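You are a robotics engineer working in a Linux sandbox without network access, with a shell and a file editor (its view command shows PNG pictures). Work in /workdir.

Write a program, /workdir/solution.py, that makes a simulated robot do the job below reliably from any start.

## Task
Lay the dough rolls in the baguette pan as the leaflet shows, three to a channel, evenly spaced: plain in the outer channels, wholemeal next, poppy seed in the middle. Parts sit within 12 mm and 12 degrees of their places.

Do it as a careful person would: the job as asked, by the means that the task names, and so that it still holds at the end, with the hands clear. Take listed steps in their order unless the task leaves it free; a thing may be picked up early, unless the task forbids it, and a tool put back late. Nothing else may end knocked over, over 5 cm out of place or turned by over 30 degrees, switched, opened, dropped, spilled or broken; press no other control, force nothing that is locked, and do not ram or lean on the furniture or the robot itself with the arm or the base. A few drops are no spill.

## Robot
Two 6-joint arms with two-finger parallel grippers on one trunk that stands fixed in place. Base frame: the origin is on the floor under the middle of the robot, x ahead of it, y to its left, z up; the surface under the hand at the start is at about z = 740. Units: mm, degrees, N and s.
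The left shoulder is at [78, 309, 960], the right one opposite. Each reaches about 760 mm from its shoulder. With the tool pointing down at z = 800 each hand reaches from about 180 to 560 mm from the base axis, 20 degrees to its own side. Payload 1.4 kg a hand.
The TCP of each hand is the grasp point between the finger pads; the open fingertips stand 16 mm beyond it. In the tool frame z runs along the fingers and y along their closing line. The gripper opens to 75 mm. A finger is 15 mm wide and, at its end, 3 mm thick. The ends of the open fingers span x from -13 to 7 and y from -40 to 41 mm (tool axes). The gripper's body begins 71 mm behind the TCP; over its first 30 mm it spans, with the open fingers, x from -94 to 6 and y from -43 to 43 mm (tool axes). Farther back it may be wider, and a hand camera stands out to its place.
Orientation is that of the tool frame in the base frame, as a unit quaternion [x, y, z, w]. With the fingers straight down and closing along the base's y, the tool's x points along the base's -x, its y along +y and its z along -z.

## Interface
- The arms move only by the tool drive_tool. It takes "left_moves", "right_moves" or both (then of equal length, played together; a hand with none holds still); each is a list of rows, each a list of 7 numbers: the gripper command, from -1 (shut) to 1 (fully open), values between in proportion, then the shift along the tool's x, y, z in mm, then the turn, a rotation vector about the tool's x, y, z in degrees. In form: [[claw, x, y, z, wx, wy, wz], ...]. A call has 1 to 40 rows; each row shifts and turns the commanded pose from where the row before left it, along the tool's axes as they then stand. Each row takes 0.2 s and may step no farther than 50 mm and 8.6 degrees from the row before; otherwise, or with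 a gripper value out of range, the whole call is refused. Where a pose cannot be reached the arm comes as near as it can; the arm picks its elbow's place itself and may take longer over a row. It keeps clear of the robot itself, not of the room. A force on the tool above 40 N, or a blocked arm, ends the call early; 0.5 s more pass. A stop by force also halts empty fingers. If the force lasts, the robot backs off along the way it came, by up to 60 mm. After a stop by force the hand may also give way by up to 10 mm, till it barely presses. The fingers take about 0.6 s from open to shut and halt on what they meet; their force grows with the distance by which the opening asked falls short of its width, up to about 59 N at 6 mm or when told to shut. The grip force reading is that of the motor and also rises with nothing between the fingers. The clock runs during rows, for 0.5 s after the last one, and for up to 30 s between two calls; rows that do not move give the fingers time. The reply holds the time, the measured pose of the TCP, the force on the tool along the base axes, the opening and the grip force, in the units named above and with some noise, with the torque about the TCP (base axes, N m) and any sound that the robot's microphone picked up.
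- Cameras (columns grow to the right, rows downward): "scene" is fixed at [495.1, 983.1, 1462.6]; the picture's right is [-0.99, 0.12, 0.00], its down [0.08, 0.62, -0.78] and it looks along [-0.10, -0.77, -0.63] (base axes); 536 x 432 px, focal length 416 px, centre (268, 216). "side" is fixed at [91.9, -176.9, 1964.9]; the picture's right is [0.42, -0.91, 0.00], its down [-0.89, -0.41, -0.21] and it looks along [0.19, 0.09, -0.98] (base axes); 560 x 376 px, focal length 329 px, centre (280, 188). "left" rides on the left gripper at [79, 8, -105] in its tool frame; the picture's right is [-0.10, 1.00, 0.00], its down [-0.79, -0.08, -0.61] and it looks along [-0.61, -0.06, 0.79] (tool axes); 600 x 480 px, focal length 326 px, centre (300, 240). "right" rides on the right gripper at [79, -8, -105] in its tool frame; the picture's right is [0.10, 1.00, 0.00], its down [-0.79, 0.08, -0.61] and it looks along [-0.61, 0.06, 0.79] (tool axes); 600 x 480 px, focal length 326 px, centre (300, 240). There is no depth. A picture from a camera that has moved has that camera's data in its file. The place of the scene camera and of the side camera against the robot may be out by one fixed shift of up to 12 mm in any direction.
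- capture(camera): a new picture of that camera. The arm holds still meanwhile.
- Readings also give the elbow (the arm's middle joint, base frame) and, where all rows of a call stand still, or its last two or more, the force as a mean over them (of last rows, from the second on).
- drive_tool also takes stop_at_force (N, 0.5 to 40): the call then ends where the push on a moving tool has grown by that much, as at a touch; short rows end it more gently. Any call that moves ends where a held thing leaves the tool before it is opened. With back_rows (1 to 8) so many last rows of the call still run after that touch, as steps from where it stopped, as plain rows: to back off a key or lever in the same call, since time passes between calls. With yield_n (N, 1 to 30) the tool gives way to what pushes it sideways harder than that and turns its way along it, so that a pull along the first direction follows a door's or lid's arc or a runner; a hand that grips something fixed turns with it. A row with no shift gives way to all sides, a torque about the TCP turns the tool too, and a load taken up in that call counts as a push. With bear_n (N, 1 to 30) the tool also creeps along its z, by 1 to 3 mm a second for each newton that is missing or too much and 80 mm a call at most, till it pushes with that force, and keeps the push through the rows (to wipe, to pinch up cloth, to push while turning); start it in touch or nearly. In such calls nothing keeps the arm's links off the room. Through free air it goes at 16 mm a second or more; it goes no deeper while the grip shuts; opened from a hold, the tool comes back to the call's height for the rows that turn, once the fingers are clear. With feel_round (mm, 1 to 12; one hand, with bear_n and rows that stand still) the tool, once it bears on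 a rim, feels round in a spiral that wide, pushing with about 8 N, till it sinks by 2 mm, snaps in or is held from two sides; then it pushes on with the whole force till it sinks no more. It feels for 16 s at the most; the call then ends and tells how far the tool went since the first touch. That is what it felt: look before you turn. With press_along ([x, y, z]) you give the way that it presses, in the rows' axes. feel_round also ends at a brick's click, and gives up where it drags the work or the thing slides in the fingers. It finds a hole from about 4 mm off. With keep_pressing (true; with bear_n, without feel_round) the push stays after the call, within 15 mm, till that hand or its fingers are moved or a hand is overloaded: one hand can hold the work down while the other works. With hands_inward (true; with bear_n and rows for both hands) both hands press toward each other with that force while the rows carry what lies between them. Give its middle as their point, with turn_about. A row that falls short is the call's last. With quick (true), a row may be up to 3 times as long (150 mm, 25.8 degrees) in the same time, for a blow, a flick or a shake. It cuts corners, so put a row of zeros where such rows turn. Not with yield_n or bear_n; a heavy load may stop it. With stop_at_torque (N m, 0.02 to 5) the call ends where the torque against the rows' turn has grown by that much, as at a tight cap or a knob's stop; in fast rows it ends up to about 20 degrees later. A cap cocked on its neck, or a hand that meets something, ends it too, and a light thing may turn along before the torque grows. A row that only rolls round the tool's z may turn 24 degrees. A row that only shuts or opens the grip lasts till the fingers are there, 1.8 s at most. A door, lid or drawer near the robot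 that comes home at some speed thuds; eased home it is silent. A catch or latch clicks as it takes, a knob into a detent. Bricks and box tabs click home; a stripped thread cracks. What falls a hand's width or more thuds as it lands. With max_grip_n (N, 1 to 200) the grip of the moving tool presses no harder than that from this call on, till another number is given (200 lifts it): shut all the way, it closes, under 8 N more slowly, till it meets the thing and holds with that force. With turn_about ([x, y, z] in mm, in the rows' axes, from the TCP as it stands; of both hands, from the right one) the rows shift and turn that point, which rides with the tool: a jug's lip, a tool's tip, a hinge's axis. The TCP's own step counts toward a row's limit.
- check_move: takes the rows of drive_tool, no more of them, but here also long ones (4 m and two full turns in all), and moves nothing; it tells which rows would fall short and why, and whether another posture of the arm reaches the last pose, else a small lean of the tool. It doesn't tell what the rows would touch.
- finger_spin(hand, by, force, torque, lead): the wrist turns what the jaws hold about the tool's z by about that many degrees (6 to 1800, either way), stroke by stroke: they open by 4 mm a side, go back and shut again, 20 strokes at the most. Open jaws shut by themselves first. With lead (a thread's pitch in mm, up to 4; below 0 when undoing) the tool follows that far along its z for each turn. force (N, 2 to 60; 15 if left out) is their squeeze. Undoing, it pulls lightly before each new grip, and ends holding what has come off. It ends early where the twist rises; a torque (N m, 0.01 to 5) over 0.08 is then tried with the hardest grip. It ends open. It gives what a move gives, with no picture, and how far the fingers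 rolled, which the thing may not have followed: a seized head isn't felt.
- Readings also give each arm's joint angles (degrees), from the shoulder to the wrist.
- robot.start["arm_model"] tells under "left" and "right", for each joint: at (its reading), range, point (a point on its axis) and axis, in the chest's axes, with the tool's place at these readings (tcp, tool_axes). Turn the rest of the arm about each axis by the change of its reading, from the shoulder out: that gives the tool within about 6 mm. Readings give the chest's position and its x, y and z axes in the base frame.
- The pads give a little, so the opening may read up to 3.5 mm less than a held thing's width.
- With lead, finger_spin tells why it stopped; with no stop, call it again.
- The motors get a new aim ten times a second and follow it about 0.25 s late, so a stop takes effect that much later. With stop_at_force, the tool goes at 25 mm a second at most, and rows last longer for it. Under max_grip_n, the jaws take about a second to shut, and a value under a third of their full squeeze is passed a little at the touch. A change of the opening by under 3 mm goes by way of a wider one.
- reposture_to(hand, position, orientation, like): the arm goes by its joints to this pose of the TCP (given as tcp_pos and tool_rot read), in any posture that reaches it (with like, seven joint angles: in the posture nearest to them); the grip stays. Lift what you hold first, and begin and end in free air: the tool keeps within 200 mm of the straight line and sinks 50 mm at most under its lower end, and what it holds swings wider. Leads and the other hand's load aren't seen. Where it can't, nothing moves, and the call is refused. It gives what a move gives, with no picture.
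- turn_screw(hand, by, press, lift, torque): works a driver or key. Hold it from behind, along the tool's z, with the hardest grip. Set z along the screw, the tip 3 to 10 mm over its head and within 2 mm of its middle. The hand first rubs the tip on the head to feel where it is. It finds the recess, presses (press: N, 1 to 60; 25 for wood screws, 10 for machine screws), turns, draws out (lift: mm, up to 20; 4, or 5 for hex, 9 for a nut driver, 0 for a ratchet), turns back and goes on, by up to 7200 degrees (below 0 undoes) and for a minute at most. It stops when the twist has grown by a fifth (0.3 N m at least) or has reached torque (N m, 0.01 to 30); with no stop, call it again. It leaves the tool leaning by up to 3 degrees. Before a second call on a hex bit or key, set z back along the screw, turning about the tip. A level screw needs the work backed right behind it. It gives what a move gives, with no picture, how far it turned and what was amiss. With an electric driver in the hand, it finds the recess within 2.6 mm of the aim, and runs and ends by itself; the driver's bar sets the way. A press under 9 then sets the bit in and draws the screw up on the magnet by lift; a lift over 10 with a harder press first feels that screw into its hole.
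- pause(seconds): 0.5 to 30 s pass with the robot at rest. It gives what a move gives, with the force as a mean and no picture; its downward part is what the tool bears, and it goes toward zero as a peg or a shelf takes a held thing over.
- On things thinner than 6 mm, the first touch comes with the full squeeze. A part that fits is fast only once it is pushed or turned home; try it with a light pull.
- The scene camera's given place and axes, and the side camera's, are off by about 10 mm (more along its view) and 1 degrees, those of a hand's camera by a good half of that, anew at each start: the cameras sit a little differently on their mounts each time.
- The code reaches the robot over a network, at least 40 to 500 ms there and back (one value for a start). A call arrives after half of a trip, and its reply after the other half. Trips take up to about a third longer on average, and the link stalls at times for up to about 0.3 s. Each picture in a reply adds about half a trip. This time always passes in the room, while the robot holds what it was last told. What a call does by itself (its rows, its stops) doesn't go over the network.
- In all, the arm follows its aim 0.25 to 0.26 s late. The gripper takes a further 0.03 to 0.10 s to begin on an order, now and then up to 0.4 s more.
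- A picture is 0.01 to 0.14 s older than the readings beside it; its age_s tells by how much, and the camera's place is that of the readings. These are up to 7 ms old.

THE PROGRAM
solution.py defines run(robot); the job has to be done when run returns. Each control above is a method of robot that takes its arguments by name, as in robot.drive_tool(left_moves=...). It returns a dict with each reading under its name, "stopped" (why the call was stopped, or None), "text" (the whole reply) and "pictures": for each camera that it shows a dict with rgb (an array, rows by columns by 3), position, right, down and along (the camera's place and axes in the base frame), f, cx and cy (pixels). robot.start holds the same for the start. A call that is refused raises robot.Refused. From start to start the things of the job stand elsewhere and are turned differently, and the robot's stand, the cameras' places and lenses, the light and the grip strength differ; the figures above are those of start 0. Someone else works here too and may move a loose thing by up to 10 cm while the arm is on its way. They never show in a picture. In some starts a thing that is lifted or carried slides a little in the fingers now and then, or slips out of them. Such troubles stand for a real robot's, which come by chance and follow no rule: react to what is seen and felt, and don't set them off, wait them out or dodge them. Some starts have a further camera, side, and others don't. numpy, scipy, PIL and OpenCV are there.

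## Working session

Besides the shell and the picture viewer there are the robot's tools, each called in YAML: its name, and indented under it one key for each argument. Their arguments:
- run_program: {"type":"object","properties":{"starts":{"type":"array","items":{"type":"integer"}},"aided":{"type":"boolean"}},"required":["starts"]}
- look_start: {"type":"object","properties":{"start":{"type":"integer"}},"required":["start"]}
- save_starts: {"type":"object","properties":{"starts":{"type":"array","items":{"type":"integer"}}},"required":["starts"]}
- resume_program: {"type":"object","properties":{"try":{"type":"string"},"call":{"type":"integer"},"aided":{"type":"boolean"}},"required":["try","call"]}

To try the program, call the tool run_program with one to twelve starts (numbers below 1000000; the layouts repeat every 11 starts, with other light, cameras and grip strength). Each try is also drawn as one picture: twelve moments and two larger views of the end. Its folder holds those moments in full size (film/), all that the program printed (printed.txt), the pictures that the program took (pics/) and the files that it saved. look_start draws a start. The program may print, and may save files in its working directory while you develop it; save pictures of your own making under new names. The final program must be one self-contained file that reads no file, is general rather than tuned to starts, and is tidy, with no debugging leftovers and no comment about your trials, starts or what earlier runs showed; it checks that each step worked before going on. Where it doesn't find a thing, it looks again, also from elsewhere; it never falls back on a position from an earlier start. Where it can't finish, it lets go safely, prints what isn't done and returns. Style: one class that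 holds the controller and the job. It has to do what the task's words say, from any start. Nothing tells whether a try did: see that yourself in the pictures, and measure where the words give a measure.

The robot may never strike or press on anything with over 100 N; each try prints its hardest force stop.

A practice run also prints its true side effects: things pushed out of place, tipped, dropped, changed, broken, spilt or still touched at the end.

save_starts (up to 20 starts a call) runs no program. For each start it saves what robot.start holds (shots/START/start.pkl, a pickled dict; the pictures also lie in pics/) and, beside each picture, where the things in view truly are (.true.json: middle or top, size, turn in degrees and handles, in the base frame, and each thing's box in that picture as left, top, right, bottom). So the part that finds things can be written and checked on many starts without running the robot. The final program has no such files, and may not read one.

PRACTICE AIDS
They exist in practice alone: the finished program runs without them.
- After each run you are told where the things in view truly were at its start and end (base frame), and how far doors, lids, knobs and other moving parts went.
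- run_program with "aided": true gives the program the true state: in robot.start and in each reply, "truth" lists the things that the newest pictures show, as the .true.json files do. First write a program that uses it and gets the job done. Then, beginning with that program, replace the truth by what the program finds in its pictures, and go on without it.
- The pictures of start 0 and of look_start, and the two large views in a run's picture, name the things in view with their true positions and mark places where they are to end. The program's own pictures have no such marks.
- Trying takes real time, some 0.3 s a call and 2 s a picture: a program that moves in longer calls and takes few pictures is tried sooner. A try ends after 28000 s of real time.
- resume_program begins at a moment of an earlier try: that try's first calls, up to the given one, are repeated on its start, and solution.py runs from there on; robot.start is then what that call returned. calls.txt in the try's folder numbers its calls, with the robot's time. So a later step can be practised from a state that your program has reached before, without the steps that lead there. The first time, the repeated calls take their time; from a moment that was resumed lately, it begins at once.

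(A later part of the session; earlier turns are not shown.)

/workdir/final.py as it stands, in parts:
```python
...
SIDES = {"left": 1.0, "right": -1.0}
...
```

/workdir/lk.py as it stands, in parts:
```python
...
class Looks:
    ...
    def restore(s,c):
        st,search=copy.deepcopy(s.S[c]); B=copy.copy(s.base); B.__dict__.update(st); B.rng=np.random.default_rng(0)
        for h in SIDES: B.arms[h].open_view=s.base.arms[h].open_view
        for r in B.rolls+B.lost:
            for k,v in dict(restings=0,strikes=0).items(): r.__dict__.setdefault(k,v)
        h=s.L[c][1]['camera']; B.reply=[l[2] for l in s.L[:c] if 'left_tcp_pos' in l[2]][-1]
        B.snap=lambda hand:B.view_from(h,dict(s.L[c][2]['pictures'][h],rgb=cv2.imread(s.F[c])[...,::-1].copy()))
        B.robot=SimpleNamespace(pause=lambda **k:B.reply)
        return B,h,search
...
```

```bash
cd /workdir && cat te.py; ls -la te_*.pkl; cat snapfn.py; sleep 120; cat /tmp/s1.txt /tmp/s2.txt
```

```text
"""te.py RUN : collects tilt evidence inputs for all rolls outside the pan"""
exec(open('lk.py').read())
from multiprocessing import Pool
def one(run):
    R=Looks(run); out=[]
    def judge(B,view,undisturbed=False):
        on=[r for r in B.lying() if not B.in_pan(r)]
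        for s in B.sight(view,on) if on else []:
            if s.share>0.5 and s.range<400 and not s.thing.doubted:
                t,e=R.truth(c,B,s.thing)
                if np.linalg.norm(e)>12: continue
                eye=(np.linalg.inv(B.level_pose(s.thing))@view.eye)[:3,3]
                lo=np.maximum(s.pixels.reshape(-1,2).min(0).astype(int)-30,0); hi=s.pixels.reshape(-1,2).max(0).astype(int)+30
                v=SimpleNamespace(rgb=view.rgb[lo[1]:hi[1],lo[0]:hi[0]].astype(np.float16),grey=view.grey)
                s2=SimpleNamespace(thing=SimpleNamespace(kind=s.thing.kind,block=0),effects=s.effects[:,6*s.thing.block:][:,:6],points=s.points,pixels=s.pixels-lo,normals=s.normals,range=s.range,share=s.share)
                out.append(dict(run=run,c=c,view=v,sight=s2,mean=B.mean[s.thing.block].copy(),eye=eye,T=t['tilt'],at=np.round(t['centre']).astype(int).tolist(),err=e))
    Baker.judge_tilts=judge
    for c in R.S:
        B,h,search=R.restore(c); B.look(h,search)
    pickle.dump(out,open(f'te_{run}.pkl','wb')); return run,len(out)
if __name__=='__main__':
    with Pool(2) as p: print(p.map(one,sys.argv[1:],1))
-rw-r--r-- 1 agent agent 38515688 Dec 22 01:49 te_023_start1.pkl
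-rw-r--r-- 1 agent agent 33926201 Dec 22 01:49 te_023_start3.pkl
-rw-r--r-- 1 agent agent 34708252 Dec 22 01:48 te_025_start12.pkl
-rw-r--r-- 1 agent agent 34450863 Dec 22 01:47 te_025_start17.pkl
-rw-r--r-- 1 agent agent 31972376 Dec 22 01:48 te_025_start19.pkl
-rw-r--r-- 1 agent agent 35490126 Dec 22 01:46 te_025_start21.pkl
def _snapshot(B):
    import copy
    memo = {id(a.open_view): None for a in B.arms.values()}
    for t in B.things() + B.lost: memo[id(t.pieces)] = t.pieces
    return copy.deepcopy({k: v for k, v in B.__dict__.items() if k not in ('robot', 'last_view', 'reply', 'rng')}, memo)
runs/031_start10 124
runs/031_start8 67
runs/031_start5 61
```

```bash
cd /workdir && sleep 100; cat /tmp/s1.txt /tmp/s2.txt; python3 - <<'E'
s=open('lk.py').read()
s=s.replace("dict(restings=0,strikes=0)","dict(restings=0,strikes=0,slips=0,old_belief=None,last_yaw=0)")
s=s.replace("        for r in B.rolls+B.lost:","        if isinstance(B.boards,list): B.boards=dict(zip(SIDES,B.boards))\n        for r in B.rolls+B.lost:")
open('lk.py','w').write(s)
E
time python3 te.py 031_start10 031_start5 031_start7 031_start8 031_start1 029_start32 029_start29
```

```text
runs/031_start10 124
runs/031_start8 67
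runs/031_start0 33
runs/031_start5 61
runs/031_start7 81
runs/031_start1 48
[('031_start10', 191), ('031_start5', 113), ('031_start7', 133), ('031_start8', 177), ('031_start1', 87), ('029_start32', 158), ('029_start29', 153)]
real	2m29.516s
user	3m55.878s
sys	0m1.717s
```

```bash
cd /workdir && ls && cat src/order && wc -l src/* && cat build.sh
```

```text
arm.py
bench.pkl
build.sh
cal.py
cal2.py
cal3.py
cam.py
cam2.py
cam3.py
cam4.py
cam5.py
cams7.pkl
col.pkl
crop.png
crop.py
d1.py
d2.py
d3.py
db.py
dv.py
e1.py
e20.py
e21.py
e22.py
e23.py
e24.py
e25.py
e26.py
e27.py
e28.py
e29.py
e30.py
e31.py
e32.py
e33.py
e34.py
ed.py
ev.py
ev2.py
ev3.py
ev_018_start0.pkl
ev_018_start5.pkl
exp10.py
exp11.py
exp12.py
exp13.py
exp14.py
exp15.py
exp6.py
exp7.py
exp8.py
exp9.py
eyes.pkl
fin.py
final.py
fits.pkl
gp.py
hist.py
hz.py
jd.py
k1.py
k1_023_start1.pkl
k1_023_start3.pkl
k1_025_start12.pkl
k1_025_start17.pkl
k1_025_start19.pkl
k1_025_start21.pkl
k2.py
k3.py
lag.py
lag2.py
lag3.py
lag4.py
lag5.py
lay.png
lay.py
ld.py
lk.py
m.py
mos.py
o1.txt
o2.txt
off.py
old
pc.py
pics
pv.py
rd.py
rel.py
rel2.py
replay.py
runs
seat.py
seat2.py
seat3.py
see.py
shots
slides.py
sm.py
snap.py
snapfn.py
solution.py
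src
st1.py
st2.py
start0
stats.pkl
stats0.pkl
stats6.pkl
sv.py
sv2.py
sv3.py
sv4.py
sv5.py
sv6.py
sv7.py
sv8.py
t_a.py
t_b.py
t_c.py
t_c2.py
t_d.py
t_e.py
t_f.py
t_fing.py
t_g.py
t_h.py
t_leaf.py
t_p.py
t_plat.py
t_q.py
t_s.py
t_shape.py
t_top.py
tcp.py
te.py
te2.py
te3.py
te4.py
te5.py
te6.py
te_023_start1.pkl
te_023_start3.pkl
te_025_start12.pkl
te_025_start17.pkl
te_025_start19.pkl
te_025_start21.pkl
te_029_start29.pkl
te_029_start32.pkl
te_031_start1.pkl
te_031_start10.pkl
te_031_start5.pkl
te_031_start7.pkl
te_031_start8.pkl
tr.py
v
var1.py
where.py
x14.py
z.py
z2.py
geo vis shapes edge find plan c1 c2 c3 c4 c5 c6
   149 src/c1.py
   347 src/c2.py
   138 src/c3.py
    94 src/c4.py
   193 src/c5.py
   256 src/c6.py
   111 src/dev.py
    85 src/edge.py
   203 src/find.py
   127 src/geo.py
    11 src/log.py
     1 src/order
   123 src/plan.py
   106 src/shapes.py
    76 src/vis.py
  2020 total
#!/bin/bash
cd /workdir/src; cat $(for f in $(cat order); do echo $f.py; done) > ../final.py; cd ..
if [ "$1" = final ]; then cp final.py solution.py; else cat final.py src/dev.py $1 > solution.py; fi
python3 -c "import ast;ast.parse(open('solution.py').read())"
```

```bash
cd /workdir && cat src/geo.py src/vis.py src/shapes.py src/edge.py
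```

```text
from contextlib import suppress
from itertools import product
from types import SimpleNamespace

import cv2
import numpy as np
from scipy.optimize import linear_sum_assignment
from scipy.spatial.transform import Rotation

X, Y, Z, YAW, PITCH, TILT = range(6)
DEG = np.pi / 180

# The arms. Joints: swing, shoulder, elbow, wrist pitch, wrist yaw, tool roll.
SIDES = {"left": 1.0, "right": -1.0}
SHOULDER = np.array([60.0, 300.0, 960.0])
SHOULDER_OUT, UPPER_ARM, FOREARM, WRIST, TOOL = 20.0, 264.0, (-60.0, 0.0, 245.0), 74.0, (44.0, 0.0, 166.3)
JOINT_LOW = np.array([-140, -80, 21, -84, -80, -110]) * DEG
JOINT_HIGH = np.array([140, 112, 170, 84, 80, 110]) * DEG
ELBOW, STEADY_ELBOW = 2, 33 * DEG
JOINT_PLAY = np.array([0.25, 0.3, 1.0, 0.8, 0.6, 0.87]) * DEG
LOADED_PLAY = np.array([0, 1.7, 0, 0.25, 0, 0]) * DEG


def shift(x=0.0, y=0.0, z=0.0):
    """Pure translations as 4 x 4 poses; like all the geometry here it broadcasts over arrays."""
    x, y, z = np.broadcast_arrays(x, y, z)
    pose = np.zeros(x.shape + (4, 4)) + np.eye(4)
    pose[..., X, 3], pose[..., Y, 3], pose[..., Z, 3] = x, y, z
    return pose


def spin(axis, angle):
    """Pure rotations about a coordinate axis."""
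    pose = np.zeros(np.shape(angle) + (4, 4)) + np.eye(4)
    i, j = (axis + 1) % 3, (axis + 2) % 3
    pose[..., i, i] = pose[..., j, j] = np.cos(angle)
    pose[..., j, i], pose[..., i, j] = np.sin(angle), -np.sin(angle)
    return pose


def pose_from(values):
    """The pose for [x, y, z, yaw, pitch, roll]."""
    x, y, z, yaw, pitch, roll = np.moveaxis(np.asarray(values, float), -1, 0)
    return shift(x, y, z) @ spin(Z, yaw) @ spin(Y, pitch) @ spin(X, roll)


def values_of(pose):
    return np.r_[pose[:3, 3], Rotation.from_matrix(pose[:3, :3]).as_euler("ZYX")]


def carry(pose, points):
    return points @ np.swapaxes(pose[..., :3, :3], -1, -2) + pose[..., None, :3, 3]


def step_between(start, end):
    """Shift and rotation vector (degrees) from one pose to another, in the axes of the first."""
    step = np.linalg.inv(start) @ end
    return np.r_[step[:3, 3], Rotation.from_matrix(step[:3, :3]).as_rotvec(degrees=True)]


def blend(start, end, share):
    step = step_between(start, end) * share
    pose = shift(*step[:3])
    pose[:3, :3] = Rotation.from_rotvec(step[3:], degrees=True).as_matrix()
    return start @ pose


def pointing_down(yaw=0.0, lean=0.0, pitch=0.0):
    """The tool turned by yaw from straight down, then leant about its x and pitched about its y."""
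    return spin(Z, yaw) @ spin(Y, np.pi) @ spin(X, lean) @ spin(Y, pitch)


def forward(hand, joints):
    q = np.moveaxis(joints, -1, 0)
    return (shift(*SHOULDER * [1, SIDES[hand], 1]) @ spin(Z, q[0]) @ shift(SHOULDER_OUT) @ spin(Y, q[1])
            @ shift(z=UPPER_ARM) @ spin(Y, q[2]) @ shift(*FOREARM) @ spin(Y, q[3]) @ shift(z=WRIST)
            @ spin(X, q[4]) @ spin(Z, q[5]) @ shift(*TOOL))


def inverse(hand, pose):
    """The joints for tool poses, NaN where the arm is too short."""
    x, y, z = np.moveaxis((pose @ shift(*-np.array(TOOL)))[..., :3, 3] - SHOULDER * [1, SIDES[hand], 1], -1, 0)
    swing = np.arctan2(y, x)
    m = spin(Z, -swing) @ pose
    pitch = np.arctan2(m[..., 0, 2], m[..., 2, 2]) % (2 * np.pi)
    out, up = np.hypot(x, y) - SHOULDER_OUT - WRIST * np.sin(pitch), z - WRIST * np.cos(pitch)
    fore = np.linalg.norm(FOREARM)
    cosine = (out ** 2 + up ** 2 - UPPER_ARM ** 2 - fore ** 2) / (2 * UPPER_ARM * fore)
    bend = np.arccos(np.where(np.abs(cosine) < 1, cosine, np.nan))
    shoulder = np.arctan2(out, up) - np.arctan2(fore * np.sin(bend), UPPER_ARM + fore * cosine)
    elbow = bend - np.arctan2(FOREARM[X], FOREARM[Z])
    return np.stack([swing, shoulder, elbow, pitch - shoulder - elbow, -np.arcsin(np.clip(m[..., 1, 2], -1, 1)),
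                     np.arctan2(m[..., 1, 0], m[..., 1, 1])], -1)


def joint_margin(joints):
    """How far the joints are from their nearest limit; negative where they are beyond it or NaN."""
    return np.nan_to_num(np.minimum(joints - JOINT_LOW, JOINT_HIGH - joints).min(-1), nan=-1.0)


def read_joints(hand, reply):
    angles, mirror = reply[hand + "_joint angles"], -SIDES[hand]
    return np.array([mirror * angles[0], angles[1], angles[3], angles[4], mirror * (angles[5] - 90),
                     mirror * angles[6]]) * DEG


def read_pose(hand, reply):
    pose = shift(*reply[hand + "_tcp_pos"])
    pose[:3, :3] = Rotation.from_quat(reply[hand + "_tool_rot"]).as_matrix()
    return pose


def rows_along(hand, path, claw, stride=45.0):
    """Rows for drive_tool that follow a list of joint sets, straight in joint space."""
    rows = []
    for start, end in zip(path, path[1:]):
        count = 1
        while True:
            poses = forward(hand, np.linspace(start, end, count + 1))
            steps = np.array([step_between(a, b) for a, b in zip(poses, poses[1:])])
            excess = max(np.linalg.norm(steps[:, :3], axis=1).max() / stride,
                         np.linalg.norm(steps[:, 3:], axis=1).max() / 8.4)
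            if excess <= 1:
                break
            count = max(count + 1, int(count * excess))
        rows += [[claw, *step] for step in steps.tolist()]
    return rows


def view_of(picture):
    """A picture made ready for measuring, with the camera's pose as the robot gives it."""
    eye = shift(*picture["position"])
    eye[:3, :3] = Rotation.from_matrix(np.array([picture[k] for k in ("right", "down", "along")]).T).as_matrix()
    return SimpleNamespace(rgb=cv2.GaussianBlur(picture["rgb"].astype(np.float32), (0, 0), 0.6), eye=eye,
                           focal=picture["f"], middle=np.array([picture["cx"], picture["cy"]]) - 0.5)


def project(view, points):
    """Pixels of points that are given in the camera's frame."""
    return points[..., :2] / np.maximum(points[..., 2:], 1.0) * view.focal + view.middle


def sample(image, pixels, outside=0):
    flat = pixels.reshape(len(pixels), -1, 2).astype(np.float32)
    if len(flat) > 30000:
        return np.concatenate([sample(image, part, outside) for part in np.array_split(pixels, 2)])
    values = cv2.remap(image, flat, None, cv2.INTER_LINEAR, borderValue=(outside,) * 3)
    return values.reshape(pixels.shape[:-1] + image.shape[2:])


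def hull_of(view, pose, piece):
    """The corners of a convex piece's outline, in its own frame, with their depths and pixels."""
    seen = carry(pose, piece)
    ahead = seen[:, Z] > 25
    if ahead.sum() < 3:
        return None
    pixels = project(view, seen[ahead])
    order = cv2.convexHull(pixels.astype(np.float32), returnPoints=False).ravel()
    return piece[ahead][order], seen[ahead][order, Z], pixels[order]


def paint(mask, pixels, rim=0):
    corners = np.round(pixels * 4).astype(np.int32)
    cv2.fillConvexPoly(mask, corners, 1, shift=2)
    if rim:
        cv2.polylines(mask, [corners], True, 1, 2 * rim, shift=2)


def stretches(hull, pitch=2.0, count=5):
    """Cuts an outline into short stretches of `count` pixels each.

    Returns each stretch's middle on the thing, and the pixels and outward normals along it."""
    corners, depths, pixels = (np.concatenate([a, a[:1]]) for a in hull)
    along = np.r_[0, np.cumsum(np.linalg.norm(np.diff(pixels, axis=0), axis=1))]
    total = max(int(along[-1] / pitch / count), 3) * count
    at = (np.arange(total) + 0.5) * along[-1] / total
    table = np.c_[pixels, corners / depths[:, None], 1 / depths]
    table = np.stack([np.interp(at, along, column) for column in table.T], -1)
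    tangents = np.roll(table[:, :2], -1, 0) - np.roll(table[:, :2], 1, 0)
    normals = tangents[:, ::-1] * [1, -1] / (np.linalg.norm(tangents, axis=1, keepdims=True) + 1e-9)
    points = (table[:, 2:5] / table[:, 5:])[count // 2::count]
    return points, table[:, :2].reshape(-1, count, 2), normals.reshape(-1, count, 2)


def cover(view, pose, pieces, hidden, rim=3):
    """Adds a thing to the mask of what is hidden; returns its pieces' outlines."""
    hulls = [hull for hull in (hull_of(view, pose, piece) for piece in pieces) if hull is not None]
    for hull in hulls:
        paint(hidden, hull[2], rim)
    return hulls


def outline(view, pose, pieces, hidden, pitch=2.0):
    """The stretches of a thing's outline, and which are in sight; the thing is then added to the mask."""
    hulls = cover(view, pose, pieces, hidden, rim=0)
    if not hulls:
        return np.zeros((0, 3)), np.zeros((0, 5, 2)), np.zeros((0, 5, 2)), np.zeros(0, bool)
    points, pixels, normals = (np.concatenate(parts) for parts in zip(*(stretches(hull, pitch) for hull in hulls)))
    free = sample(hidden, np.round(pixels + 2 * normals), outside=1).max(1) == 0
    free &= np.all((pixels > 3) & (pixels < np.array(hidden.shape[::-1]) - 4), axis=(1, 2))
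    for hull in hulls:
        paint(hidden, hull[2], rim=3)
    return points, pixels, normals, free


# ---- The things, each in its own frame. A roll's x is its axis; the pan's x runs across its channels.

TABLE = 740.0
KINDS = ("plain", "wholemeal", "poppy")
RECIPE = ("plain", "wholemeal", "poppy", "wholemeal", "plain")
PLACES_ALONG = (190.0, -190.0, 0.0)
ROLL_HALF, ROLL_WIDE, ROLL_HIGH, ROLL_FLAT = 80.0, 17.95, 16.7, 13.3
PAN_HALF, PAN_BAR, PAN_RAIL, PAN_FLOOR, CHANNEL, CHANNEL_RADIUS = (205.0, 301.0), 9.0, 32.0, 6.0, 78.0, 43.0
BOARD_HALF, BOARD_TOP, BOARD_BESIDE_PAN = (237.5, 94.0), 12.0, (55.0, 440.0)
LEAFLET_FOOT, LEAFLET_HALF, LEAFLET_SLOPE, LEAFLET_TOP = 220.0, 235.0, 1.5, 320.0
PLATFORM = np.array([[-120.0, -430.0, 782.0], [153.0, 430.0, 893.0]])
GUARD_MARGIN, FLANK_FOOT = 14.0, 4.6

# A finger, section by section: z in the tool frame, the two ends of its width along x, its thickness.
FINGER = np.array([[16, 3.5, -6.5, 1.2], [12, 7, -9, 2.2], [-2, 7, -21, 5], [-20, 6.5, -36, 10.2],
                   [-52, 6, -80, 24], [-71, 2, -94, 26]])
FINGERTIP = FINGER[0, 0]


def grid(*axes):
    return np.stack(np.meshgrid(*axes, indexing="ij"), -1).reshape(-1, len(axes)).astype(float)


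def span(half, count=13):
    return np.linspace(-half, half, count)


def girth(along):
    """A roll's thickness at a place along its axis, as a share of that at its middle."""
    return (1 - np.minimum(np.abs(along) / ROLL_HALF, 1) ** 2.6) ** 0.555


def roll_skin(along):
    """Rings of points round a roll: ellipses with a flat underside."""
    around, size = np.arange(48) * np.pi / 24, girth(along)[:, None]
    return np.stack(np.broadcast_arrays(along[:, None], ROLL_WIDE * size * np.cos(around),
                                        np.maximum(ROLL_HIGH * size * np.sin(around), -ROLL_FLAT)), -1)


def cross_sections(along, tilts):
    """Rings round a roll that lies at each of these tilts, as y and z; the soft dough flattens where it rests."""
    _, y, z = np.moveaxis(carry(spin(X, tilts)[:, None], roll_skin(along)), -1, 0)
    return np.stack([y, np.maximum(z, -ROLL_FLAT - 1.5 * np.sin(tilts)[:, None, None] ** 2)], -1)


def pan_height(across):
    off_middle = (across + CHANNEL / 2) % CHANNEL - CHANNEL / 2
    sheet = PAN_FLOOR + CHANNEL_RADIUS - np.sqrt(CHANNEL_RADIUS ** 2 - off_middle ** 2)
    return np.where(np.abs(across) > 2.5 * CHANNEL, PAN_RAIL, sheet)


def pan_guard(across):
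    """How high fingers have to stay over the pan: its flanks stop them sooner than the bare curve would."""
    off_middle = np.abs((across + CHANNEL / 2) % CHANNEL - CHANNEL / 2)
    return np.maximum(pan_height(across), np.minimum(off_middle - FLANK_FOOT, PAN_RAIL - 1))


def over_pan(points):
    return np.all(np.abs(points[..., :2]) < PAN_HALF, axis=-1)


def behind_pan(points, eye):
    """Which points the pan hides from an eye, all in the pan's frame."""
    rays = points[:, None] + (eye - points)[:, None] * np.geomspace(0.02, 0.95, 90)[:, None]
    return (over_pan(rays) & (rays[..., Z] < pan_height(rays[..., X]) + 1.5)).any(1)


def behind_leaflet(leaflet, points, eyes):
    """For each eye, which points the leaning sheet of the leaflet hides from it."""
    points, eyes = carry(np.linalg.inv(leaflet), points), carry(np.linalg.inv(leaflet), eyes[..., None, :])
    behind, before = points @ [LEAFLET_SLOPE, 0, -1], eyes @ [-LEAFLET_SLOPE, 0, 1]
    share = behind / np.maximum(behind + before, 1e-6)
    y, z = (points[:, axis] + share * (eyes[..., axis] - points[:, axis]) for axis in (Y, Z))
    return (behind > 0) & (before > 0) & (np.abs(y) < LEAFLET_HALF - 12) & (z < LEAFLET_TOP)


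def pieces_of(kind):
    """Convex pieces, as clouds of points, that make up a thing's outline."""
    if kind in KINDS:
        return [roll_skin(ROLL_HALF * np.cos(np.linspace(0, np.pi, 41))).reshape(-1, 3)]
    if kind == "board":
        return [grid(span(BOARD_HALF[X]), span(BOARD_HALF[Y]), [0, BOARD_TOP])]
    width, length = PAN_HALF
    pieces = [grid(span(width), span(length), [0, PAN_BAR])]
    pieces += [grid([side * 2.5 * CHANNEL, side * width], span(length), [0, PAN_RAIL]) for side in (1, -1)]
    for ridge in np.arange(-1.5, 2) * CHANNEL:
        for flanks in ([-9, -1, 1, 9], [-23, -9, 9, 23]):
            corners = grid(ridge + np.array(flanks), span(length - 6))
            pieces.append(np.c_[corners, pan_height(corners[:, X])])
    return pieces


def finger_pieces(gap):
    pieces = []
    for side in (1, -1):
        rings = [np.array([[front, gap / 2, z], [front, gap / 2 + thick, z], [back, gap / 2, z],
                           [back, gap / 2 + min(thick, 2 + thick / 2), z]]) * [1, side, 1]
                 for z, front, back, thick in FINGER]
        pieces += [np.r_[a, b] for a, b in zip(rings, rings[1:])]
    return pieces


def gripper_body(gap):
    return grid(np.linspace(-94, 6, 6), span(max(46, gap / 2 + 27), 7), [-101, -57])


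def ramp(values, low, high):
    return np.clip((values - low) / (high - low), 0, 1)


def warmth_of(colour):
    return (colour[..., 0] - colour[..., 2]) / (colour.sum(-1) + 20)


def redness_of(colour):
    return 3 * (colour @ np.float32([1, -2, 1])) / (colour.sum(-1) + 20)


def edge_scores(view, kind, pixels, normals, reach):
    """How much each pixel step along the normals, from -reach to reach, looks like the rim of such a thing."""
    steps = np.arange(-reach - 9, reach + 10) + 0.4 * (kind == "poppy")
    strips = sample(view.rgb, pixels[:, :, None] + normals[:, :, None] * steps[:, None])
    colour, grain = strips.mean(1), strips.mean(-1).std(1)

    def band(values, first, last):
        return sum(values[:, 9 + step:][:, :2 * reach + 1] for step in range(first, last + 1)) / (last + 1 - first)

    def rise(values):
        return 2 * (band(values, 1, 2) - band(values, -2, -1))

    level = band(colour.mean(-1), -7, 7) / 2 + colour.mean((1, 2))[:, None] / 2 + 25
    light, warmth = rise(colour.mean(-1)) / level, rise(colour[..., 0] - colour[..., 2]) / level
    warm_inside, warm_outside = (ramp(warmth_of(band(colour, *ends)), 0.06, 0.12) for ends in ((-9, -2), (2, 7)))
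    speckled = ramp(band(grain, -9, -2) / np.minimum(level, band(colour.mean(-1), -9, -2) + 25), 0.03, 0.06)
    lighter, warmer = np.maximum(light, 0), np.maximum(warmth, 0)
    near_reds, far_reds = (redness_of(band(colour, -last, -first)) - redness_of(band(colour, first, last))
                           for first, last in ((1, 3), (2, 7)))
    if kind == "pan":
        dark_inside = ramp(band(colour.mean(-1), -5, -2) / view.grey, 1.6, 1.1)
        scores = (5 * warmer * warm_outside + lighter * np.maximum(1.5 * (reach < 10), 2.5 * dark_inside))
        scores *= 1 - 0.7 * warm_inside
    elif kind == "board":
        scores = (3 * np.maximum(light + warmth / 2, 0) + 12 * np.maximum(near_reds - 0.01, 0)) * ramp(far_reds, 0, 0.04)
        scores *= warm_inside * warm_outside
    elif kind == "fingers":
        scores = 4 * np.hypot(lighter, warmer)
    elif kind == "poppy":
        scores = speckled * (20 * np.maximum(rise(warmth_of(strips).mean(1)), 0) + 1.5 * np.abs(light)
                             + 4 * np.maximum(-rise(grain), 0) / level)
    elif kind == "plain":
        scores = 6 * np.hypot(light, 1.5 * warmth) * (1 - 0.85 * warm_inside) * (1 - 0.8 * speckled)
    else:
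        scores = (6 * np.hypot(light, 1.5 * warmth) * (0.35 + 0.65 * ramp(np.abs(far_reds), 0.01, 0.035))
                  + 20 * np.maximum(np.abs(near_reds) - 0.015, 0)) * (0.3 + 0.7 * warm_inside) * (1 - 0.8 * speckled)
    return np.log1p(scores)


def nearest_edges(scores, spread):
    """The best edge on each profile near its middle: its offset in pixels and its strength."""
    reach = scores.shape[1] // 2
    offsets = np.arange(1 - reach, reach)
    before, here, after = scores[:, :-2], scores[:, 1:-1], scores[:, 2:]
    weighted = here * (here >= before) * (here >= after) * np.exp(-0.5 * (offsets / spread) ** 2)
    rows, best = np.arange(len(scores)), weighted.argmax(1)
    before, here, after = before[rows, best], here[rows, best], after[rows, best]
    fine = np.clip((after - before) / (2 * (2 * here - before - after) + 1e-6), -0.5, 0.5)
    return offsets[best] + fine, np.where(weighted[rows, best] > 0, here, 0.0)


def likeliest_shift(scores, effects, rng):
    """Random search for the unit-normal error whose `effects` (pixels a profile) put most profiles on edges."""
    reach = scores.shape[1] // 2
    rows = np.arange(len(scores))
    _, strengths, axes = np.linalg.svd(effects, full_matrices=False)
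    axes = axes[:max(int((strengths > 0.7 * np.sqrt(len(scores))).sum()), 1)]
    effects = effects @ axes.T
    sizes = np.sqrt((effects ** 2).mean(0))
    blur = max(np.linalg.norm(sizes) / 3, 1.5)
    tries = np.r_[np.zeros((1, len(axes))), rng.normal(size=(1500, len(axes))) * 1.2]
    while True:
        soft = cv2.GaussianBlur(cv2.dilate(scores, np.ones((1, 2 * int(blur / 2) + 1))), (0, 1), blur / 2)
        soft = np.pad(soft - soft.mean(1, keepdims=True), ((0, 0), (1, 1)))
        columns = np.clip(np.round(tries @ effects.T).astype(int) + reach + 1, 0, 2 * reach + 2)
        merit = 0.4 * soft[rows, columns].sum(1) - 0.5 * (tries ** 2).sum(1)
        tries = tries[np.argsort(-merit)[:25]]
        if blur <= 1.5:
            return tries[0] @ axes
        tries = np.r_[tries, tries.repeat(24, 0) + rng.normal(size=(600, len(axes))) * np.minimum(blur / 2 / sizes, 0.6)]
        blur = max(blur * 0.6, 1.5)
```

```bash
cd /workdir && cat src/find.py src/plan.py
```

```text
# ---- Finding things anew.

def blur(image, sigma):
    return cv2.GaussianBlur(image, (0, 0), sigma)


def in_sight(view, points):
    """The pixels of points in the room, and which of them the hand does not hide."""
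    seen = carry(np.linalg.inv(view.eye), points.reshape(-1, 3)).reshape(points.shape)
    pixels = project(view, seen)
    return pixels, (sample(view.hand_mask, pixels, outside=1) == 0) & (seen[..., Z] > 30)


def find_pan(views):
    """Where the grey pan on the warm-coloured table best matches a map of the views; None if nowhere."""
    step = 5.0
    xs, ys = np.arange(-100, 1000, step), np.arange(-800, 800, step)
    points = grid(xs, ys, [TABLE + 20]).reshape(len(xs), len(ys), 3)
    total, count = 0.0, 1e-3
    for view in views:
        pixels, visible = in_sight(view, points)
        visible &= np.linalg.norm(points - view.eye[:3, 3], axis=-1) < 600
        warmth = warmth_of(sample(blur(view.rgb, 2), pixels))
        total, count = total + visible * np.clip((warmth - 0.1) / 0.06, -1, 1), count + visible
    warm = (total / count).astype(np.float32)
    cells = grid(span(400, 161), span(400, 161), [0])
    best = []
    for yaw in np.arange(-24, 25, 3) * DEG:
        x, y, _ = carry(spin(Z, -yaw), cells).T
        on_pan = (np.abs(x) < PAN_HALF[X]) & (np.abs(y) < PAN_HALF[Y])
        around = (np.abs(x - 40) < PAN_HALF[X] + 40) & (np.abs(y) > LEAFLET_HALF) & (np.abs(y) < PAN_HALF[Y] + 60)
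        pattern = np.where(on_pan, np.where(np.abs(y) > LEAFLET_HALF, -1.0, -0.2), around)
        match = cv2.filter2D(warm, -1, pattern.reshape(161, 161).astype(np.float32), borderType=cv2.BORDER_CONSTANT)
        i, j = np.unravel_index(match.argmax(), match.shape)
        best.append((match[i, j] / np.abs(pattern).sum(), xs[i], ys[j], yaw))
    merit, x, y, yaw = max(best)
    return shift(x, y, TABLE) @ spin(Z, yaw) if merit > 0.35 else None


def edge_field(view):
    """For each pixel, the direction of the edge there as a doubled angle, as long as that edge is distinct."""
    light = np.log(view.rgb.mean(-1) + 20)
    speckle = np.sqrt(blur((light - blur(light, 2)) ** 2, 2))
    logs = np.log(blur(cv2.medianBlur(view.rgb, 5), 1) + 20)
    layers = np.dstack([logs.mean(-1), 2.5 * (logs[..., 0] - logs[..., 2]), logs @ np.float32([4, -8, 4]), 2 * speckle])
    down, right = np.gradient(layers, axis=(0, 1))
    field = np.dstack([(down ** 2 - right ** 2).sum(-1), -2 * (right * down).sum(-1)])
    return blur(field, 1.5) / (blur((right ** 2 + down ** 2).sum(-1), 1.5)[..., None] + 0.025 ** 2)


def roll_guesses(view):
    """Poses at which a roll's outline would run along edges of the picture, best first."""
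    places = grid(np.arange(120, 900, 6), np.arange(-750, 750, 6), [TABLE + 21])
    rays = places - view.eye[:3, 3]
    ranges = np.linalg.norm(rays, axis=1)
    places = places[in_sight(view, places[:, None])[1][:, 0] & (ranges < 480) & (-rays[:, Z] > 0.5 * ranges)]
    if not len(places):
        return np.zeros((0, 4, 4))
    field, middles = edge_field(view), carry(np.linalg.inv(view.eye), places).astype(np.float32)
    along = np.array([-80, -75, -66, -54, -38, -14, 14, 38, 54, 66, 75, 80])
    rim = np.c_[np.r_[along, along[-2::-1]], 17.3 * np.r_[girth(along), -girth(along[-2::-1])]].astype(np.float32)
    guesses = []
    for yaw in np.arange(0, 180, 6) * DEG:
        axis = (np.array([np.cos(yaw), np.sin(yaw), 0]) @ view.eye[:3, :3]).astype(np.float32)
        across = np.cross(axis, middles)
        across /= np.linalg.norm(across, axis=1, keepdims=True)
        corners = project(view, middles[:, None] + rim[:, :1] * axis + rim[:, 1:] * across[:, None])
        pixels, (right, down) = (corners[:, 1:] + corners[:, :-1]) / 2, np.moveaxis(np.diff(corners, axis=1), -1, 0)
        visible = sample(view.hand_mask, pixels, outside=1) == 0
        edges = sample(field, pixels)
        fit = (edges[..., 0] * (right ** 2 - down ** 2) + edges[..., 1] * 2 * right * down) / (right ** 2 + down ** 2)
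        merit = (fit * visible).sum(1) / (visible.sum(1) + 3) * (visible.mean(1) > 0.7)
        guesses.append(np.c_[merit, places, np.full(len(places), yaw)][merit > 0.25])
    guesses = np.concatenate(guesses)
    _, x, y, z, yaw = guesses[np.argsort(-guesses[:, 0])].T
    return shift(x, y, z) @ spin(Z, yaw)


def kind_seen(view, pose, margin=0.0):
    """The kind of roll that the picture's colours show at a pose; None if it is too hidden or within the margin."""
    pixels, visible = in_sight(view, carry(pose, grid(span(52, 53), span(6, 7), [0])).reshape(53, 7, 3))
    rings = sample(view.rgb, pixels)[visible.all(1)]
    if len(rings) < 15:
        return None
    light, colour = rings.mean(-1), np.median(rings, axis=(0, 1))
    speckle = np.median(np.abs(light[3:] - light[:-3])) / (light.mean() + 10)
    brown = warmth_of(colour) + 0.25 * redness_of(colour) - 0.05 * np.log((colour.mean() + 1) / view.grey)
    if speckle > 0.08 - margin:
        return "poppy" if speckle > 0.08 + margin else None
    return "wholemeal" if brown > 0.068 + margin else "plain" if brown < 0.068 - margin else None


def roll_gap(pose, other):
    """About how much room there is between the rolls at two poses; negative where they overlap."""
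    along = span(66, 12)
    spines = [carry(p, along[:, None] * [1, 0, 0]) for p in (pose, other)]
    reach = ROLL_WIDE * (girth(along)[:, None] + girth(along))
    return (np.linalg.norm(spines[0][..., :, None, :] - spines[1][..., None, :, :], axis=-1) - reach).min((-1, -2))


def shared_length(poses, other):
    """The share of a roll's length, at each of these poses, that is over another roll."""
    x, y, _ = np.moveaxis(carry(np.linalg.inv(other) @ poses, grid(span(66, 12), [0], [0])), -1, 0)
    return ((np.abs(y) < 14) & (np.abs(x) < 66)).mean(-1)


def lies_on(upper, lower):
    return roll_gap(upper, shift(z=15) @ lower) < min(roll_gap(upper, lower), 0) - 8


def without(things, others):
    return [thing for thing in things if not any(thing is other for other in others)]


def whole_outline(sight):
    """Whether a roll's outline was found all round; a plain one has to fit well, as the pan's ridges look alike."""
    if sight.thing.kind == "plain" and (sight.found.mean() < 0.88 or np.abs(sight.misses).mean() > 240 / sight.range):
        return False
    ends = [sight.found[sight.points[:, X] * side > 45] for side in (1, -1)]
    least = np.interp(sight.found.mean(), [0.72, 0.82], [0.55, 0.25])
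    return sight.found.mean() > 0.72 and all(end.sum() >= max(2, least * len(end)) for end in ends)


def tilt_evidence(view, sight, turn):
    """The log-likelihood of each of TILTS, from how wide a roll looks and where its flat side shows."""
    own = sight.effects[:, 6 * sight.thing.block:][:, :5]
    normals = own[:, :3] @ pose_from([0, 0, 0, *turn[:2], 0])[:3, :3]
    reach = np.einsum("ni,tnki->tnk", normals[:, 1:], cross_sections(sight.points[:, X], TILTS)).max(-1)
    reach -= np.einsum("ni,nki->nk", normals @ spin(X, turn[2])[:3, 1:3], roll_skin(sight.points[:, X])[..., 1:]).max(-1)
    scales = np.linalg.norm(normals, axis=1)
    spread = max(2.5, 2.0 * scales.mean())
    scores = edge_scores(view, sight.thing.kind, sight.pixels, sight.normals, int(2 * spread) + 4)
    misses, strengths = nearest_edges(scores, spread)
    noise = TILT_NOISE[sight.thing.kind]
    slack = np.c_[own * spreads(1.2, [0.5, 1.0, 0])[:5], np.hypot(0.5 * noise, 0.35 * scales)] / noise
    misses, trust = (misses - reach) / noise, np.clip(strengths - 0.3, 0, 1) * 0.4
    left = misses / 4
    for _ in range(5):
        weighted = slack * (trust / (1 + left ** 2 / 2))[..., None]
        errors = np.linalg.solve(np.eye(6) + slack.T @ weighted, np.einsum("tni,tn->ti", weighted, misses)[..., None])
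        left = misses - errors[..., 0] @ slack.T
    evidence = -(trust * np.log1p(left ** 2 / 2)).sum(1) - (errors ** 2).sum((1, 2)) / 2
    evidence = np.logaddexp(evidence - evidence.max(), -7.0)
    # Slight differences may come from the light, and would add up over many views from the same side.
    return evidence - 1.3 * np.tanh(evidence / 1.5)


def tilt_prior(middle, spread, doubt):
    """A log-belief over TILTS: near the given tilt but for some doubt."""
    near = np.exp(-0.5 * (wrapped(TILTS - middle) / spread) ** 2)
    return np.log((1 - doubt) * near / near.sum() + doubt * ANY_TILT / ANY_TILT.sum())


def wrapped(angle, period=2 * np.pi):
    return (angle + period / 2) % period - period / 2


TILTS = np.arange(-180, 180, 4) * DEG
# How likely a roll is to stay lying at a tilt: small ones right themselves, and it rolls off its back onto a shoulder.
ANY_TILT = np.interp(np.abs(TILTS) / DEG, [12, 28, 128, 143, 158, 166], [0.1, 1, 1, 7, 1, 0.03])
# Where a roll may lie, in the pan's frame.
SPOTS = grid(np.arange(-190, 400, 30), span(555, 38), [20])
SPOTS = SPOTS[(SPOTS[:, X] < LEAFLET_FOOT) | (np.abs(SPOTS[:, Y]) > LEAFLET_HALF)]
KIND_MARGIN = 0.018
TILT_NOISE = {"plain": 0.4, "wholemeal": 0.35, "poppy": 0.9}


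# ---- A height map of what stands on the table.

MAP_CORNER, MAP_STEP, MAP_SHAPE = np.array([60.0, -800.0]), 1.5, (620, 1066)


def height_at(heights, points):
    cells = np.clip(np.round((points[..., :2] - MAP_CORNER) / MAP_STEP).astype(int), 0, np.array(MAP_SHAPE) - 1)
    return heights[cells[..., X], cells[..., Y]]


def stamp(heights, pose, half, profile):
    """Raises the map to profile(x, y), given in the frame of a thing at this pose, within its half sizes."""
    corners = (carry(pose, grid(span(half[X], 2), span(half[Y], 2), [0]))[:, :2] - MAP_CORNER) / MAP_STEP
    low, high = (np.clip(ends.astype(int), 0, MAP_SHAPE) for ends in (corners.min(0), corners.max(0) + 2))
    patch = heights[low[X]:high[X], low[Y]:high[Y]]
    cells = grid(np.arange(low[X], high[X]), np.arange(low[Y], high[Y])) * MAP_STEP + MAP_CORNER
    x, y = np.linalg.solve(pose[:2, :2], (cells - pose[:2, 3]).T)
    tops = np.where((np.abs(x) < half[X]) & (np.abs(y) < half[Y]), pose[Z, 3] + pose[Z, X] * x + profile(x, y), 0)
    np.maximum(patch, tops.reshape(patch.shape), out=patch)


def roll_top(x, y):
    square = (ROLL_WIDE * girth(x)) ** 2 - y ** 2
    return np.where(square > 0, np.sqrt(np.abs(square)), -np.inf)


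def resting(heights, x, y, yaw):
    """The height and pitch at which a roll comes to lie at a place, and whether the ground there is even."""
    along, slopes = span(76, 39), span(0.3, 61)
    ground = height_at(heights, carry(shift(x, y) @ spin(Z, yaw), grid(along, [-6, 0, 6], [0]))).reshape(-1, 3)
    floor = (ground - [1, 0, 1]).max(1) + np.minimum(ROLL_HIGH * girth(along), ROLL_FLAT)
    middles = (floor - slopes[:, None] * along).max(1)
    best = (middles + np.abs(slopes)).argmin()
    return middles[best], -np.arctan(slopes[best]), np.ptp(ground[5:-5]) < 2


# ---- Shapes and costs for planning.

HOVER, GRIP_FORCE, OPENING = 75.0, 12.0, 9.0
# How far the fingertips go below a roll's axis. Only the shallow grip lets it touch down in a channel before they do.
SHALLOW, DEEP = -1.2, 4.0
HANDY_REACH, TOW, NEAREST_CHANNEL, MOST_SLIDE = 640.0, 80.0, 200.0, 26.0
UPRIGHT_GAP, PAD_GIVE, TIP_POINTS = 30.8, 2.5, 24
PARK = np.array([55, -10, 95, 80, 0, 0]) * DEG
# Where a hand first looks from: swing, reach and height of the wrist's line, outward tilt, tool roll, finger gap.
STATIONS = [(20, 330, 1020, 8, 100, 75), (5, 310, 1030, 8, 0, 8), (-22, 400, 1000, 12, -105, 75),
            (0, 370, 1020, 12, -85, 40), (25, 400, 1000, 12, -60, 75), (15, 500, 980, 15, 10, 8)]


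def station(hand, swing, reach, height, tilt, roll):
    side = SIDES[hand]
    return (shift(SHOULDER[X], side * SHOULDER[Y], height) @ spin(Z, side * swing * DEG) @ shift(reach)
            @ spin(Y, np.pi - tilt * DEG) @ spin(Z, side * roll * DEG) @ shift(TOOL[X]))


def postures(rng, count=24000):
    """Random postures with the hand camera above the table."""
    joints = rng.uniform([-65, -30, 36, 110, -45, -105], [65, 85, 140, 200, 45, 105], (count, 6)) * DEG
    joints[:, 3] -= joints[:, 1] + joints[:, 2]
    height = forward("left", joints)[:, Z, 3]
    return joints[(joint_margin(joints) > 4 * DEG) & (height > 795) & (height < 1050)]


def gripper_points(gaps):
    """Points all over the hand at each gap, from the fingertips back: x, y, z and the room that each one needs."""
    points = []
    for z in (16, 12, 8, 3, -2, -8, -14, -20, -28, -36, -44, -52):
        front, back, thick = (np.interp(-z, -FINGER[:, 0], column) for column in FINGER.T[1:])
        for share in np.linspace(0, 1, 3 if z > -20 else 5):
            outer = thick + share * min(0, 2 - thick / 2)
            points += [[front + share * (back - front), side * out, z, side / 2]
                       for side in (1, -1) for out in ([outer, 0] if z > 10 else [outer])]
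    points += [[x, side * 27, z, side / 2] for x, side, z in grid(np.linspace(-94, 6, 6), [1, -1], [-101, -57])]
    wrist = carry(spin(Z, np.arange(8) * np.pi / 4), grid([42], [0], [-140, -200, -260])).reshape(-1, 3) - [TOOL[X], 0, 0]
    fixed = np.r_[gripper_body(0), wrist, grid([66, 92], span(20, 3), [-120, -91])]
    x, y, z, follows = np.r_[points, np.c_[fixed, np.zeros(len(fixed))]].T
    needs = np.interp(-z, [-16, -8, 10, 57], [0, 0.5, 2.5, 4])
    return np.stack(np.broadcast_arrays(x, y + np.multiply.outer(gaps, follows), z, needs), -1)


def fingertips(gaps):
    return gripper_points(gaps)[..., :TIP_POINTS, :]


def off_platform(points):
    return np.maximum(PLATFORM[0] - points, points - PLATFORM[1]).max(-1)


def guard_room(hand, joints, points):
    """How much nearer to its own body the robot would let the hand come, at these readings."""
    rooms = off_platform(carry(forward(hand, joints), points[..., :3])) - GUARD_MARGIN
    return np.where(points[..., 3] >= 0, rooms, np.inf).min(-1)


def room_above(heights, poses, points):
    """How much room the points, at each pose, have beyond what they need."""
    places = carry(poses, points[..., :3])
    return np.minimum(places[..., Z] - height_at(heights, places) - points[..., 3], off_platform(places) - 3).min(-1)


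def slant_cost(poses):
    """The cost of a tool that leans across the roll or is pitched along it."""
    lean, pitch = (np.arcsin(np.clip(poses[..., Z, axis], -1, 1)) / DEG for axis in (Y, X))
    return np.where(poses[..., Z, Z] < -0.45, (lean / 16) ** 2 + (pitch / 22) ** 2, np.inf)


def stretch_cost(joints):
    """The cost of an arm so straight that it wavers."""
    return 30 * ramp(joints[..., ELBOW], STEADY_ELBOW + DEG, JOINT_LOW[ELBOW])


def strain_cost(joints):
    margin = joint_margin(joints) / DEG
    return np.where(margin > 2.0, 6 / np.maximum(margin, 1) + stretch_cost(joints), np.inf)


def chances(belief):
    weights = np.exp(belief - belief.max())
    return weights / weights.sum()


def chance_near(belief, tilt, within):
    return chances(belief)[np.abs(wrapped(TILTS - tilt)) <= within].sum()


def righting_cost(belief, turns):
    """How much work a roll will still be after it is laid down turned by these angles about its axis."""
    tilts = np.abs(wrapped(np.add.outer(turns, TILTS))) / DEG
    return (12 * ramp(tilts, 6, 24) + tilts / 4) @ chances(belief)


def facing_cost(belief, turns, spots):
    """For each spot and turn, the cost of a flat side that is left facing the robot.

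    A roll has to be seen and taken from the side opposite its flat one to be set upright."""
    tilts = wrapped(np.add.outer(turns, TILTS))
    facing = ramp(-np.multiply.outer(spots[:, X, Y], np.sign(tilts)), 0, 0.8)
    return 40 * (facing * ramp(np.abs(tilts), 35 * DEG, 60 * DEG)) @ chances(belief)


def settled(belief, turn, lean):
    """The belief about a roll's tilt after it has been turned by an angle and let go by fingers with this lean."""
    tilts = wrapped(TILTS + turn)
    rights_itself = chances(belief) * (1 - ramp(np.abs(tilts), 12 * DEG, 30 * DEG))
    spread = np.exp(-0.5 * (wrapped(TILTS[:, None] - tilts) / (18 * DEG)) ** 2) * ANY_TILT.clip(0.2, 2)[:, None]
    upright = np.exp(tilt_prior(0, DEG, 0.02))
    after = rights_itself.sum() * upright + (spread / spread.sum(0)) @ (chances(belief) - rights_itself)
    # The flat side is easily taken for one on the opposite side, so a roll that has been turned gets a second look.
    after = after + 0.2 * (abs(wrapped(turn)) > 22 * DEG) * np.roll(after, len(TILTS) // 2)
    return np.log(after + (0.002 + 0.3 * ramp(lean, 0.45, 0.75)) * ANY_TILT / ANY_TILT.sum())


def telling_sides(belief):
    """How much a roll's likely tilts differ in outline when it is seen from each of TILTS, counted from above."""
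    reach = (cross_sections(np.zeros(1), TILTS)[:, 0] @ [np.cos(TILTS), np.sin(TILTS)]).max(1).T
    doubt = (reach - (reach @ chances(belief))[:, None]) ** 2 @ chances(belief)
    return np.sqrt(doubt + np.roll(doubt, len(TILTS) // 2))
```

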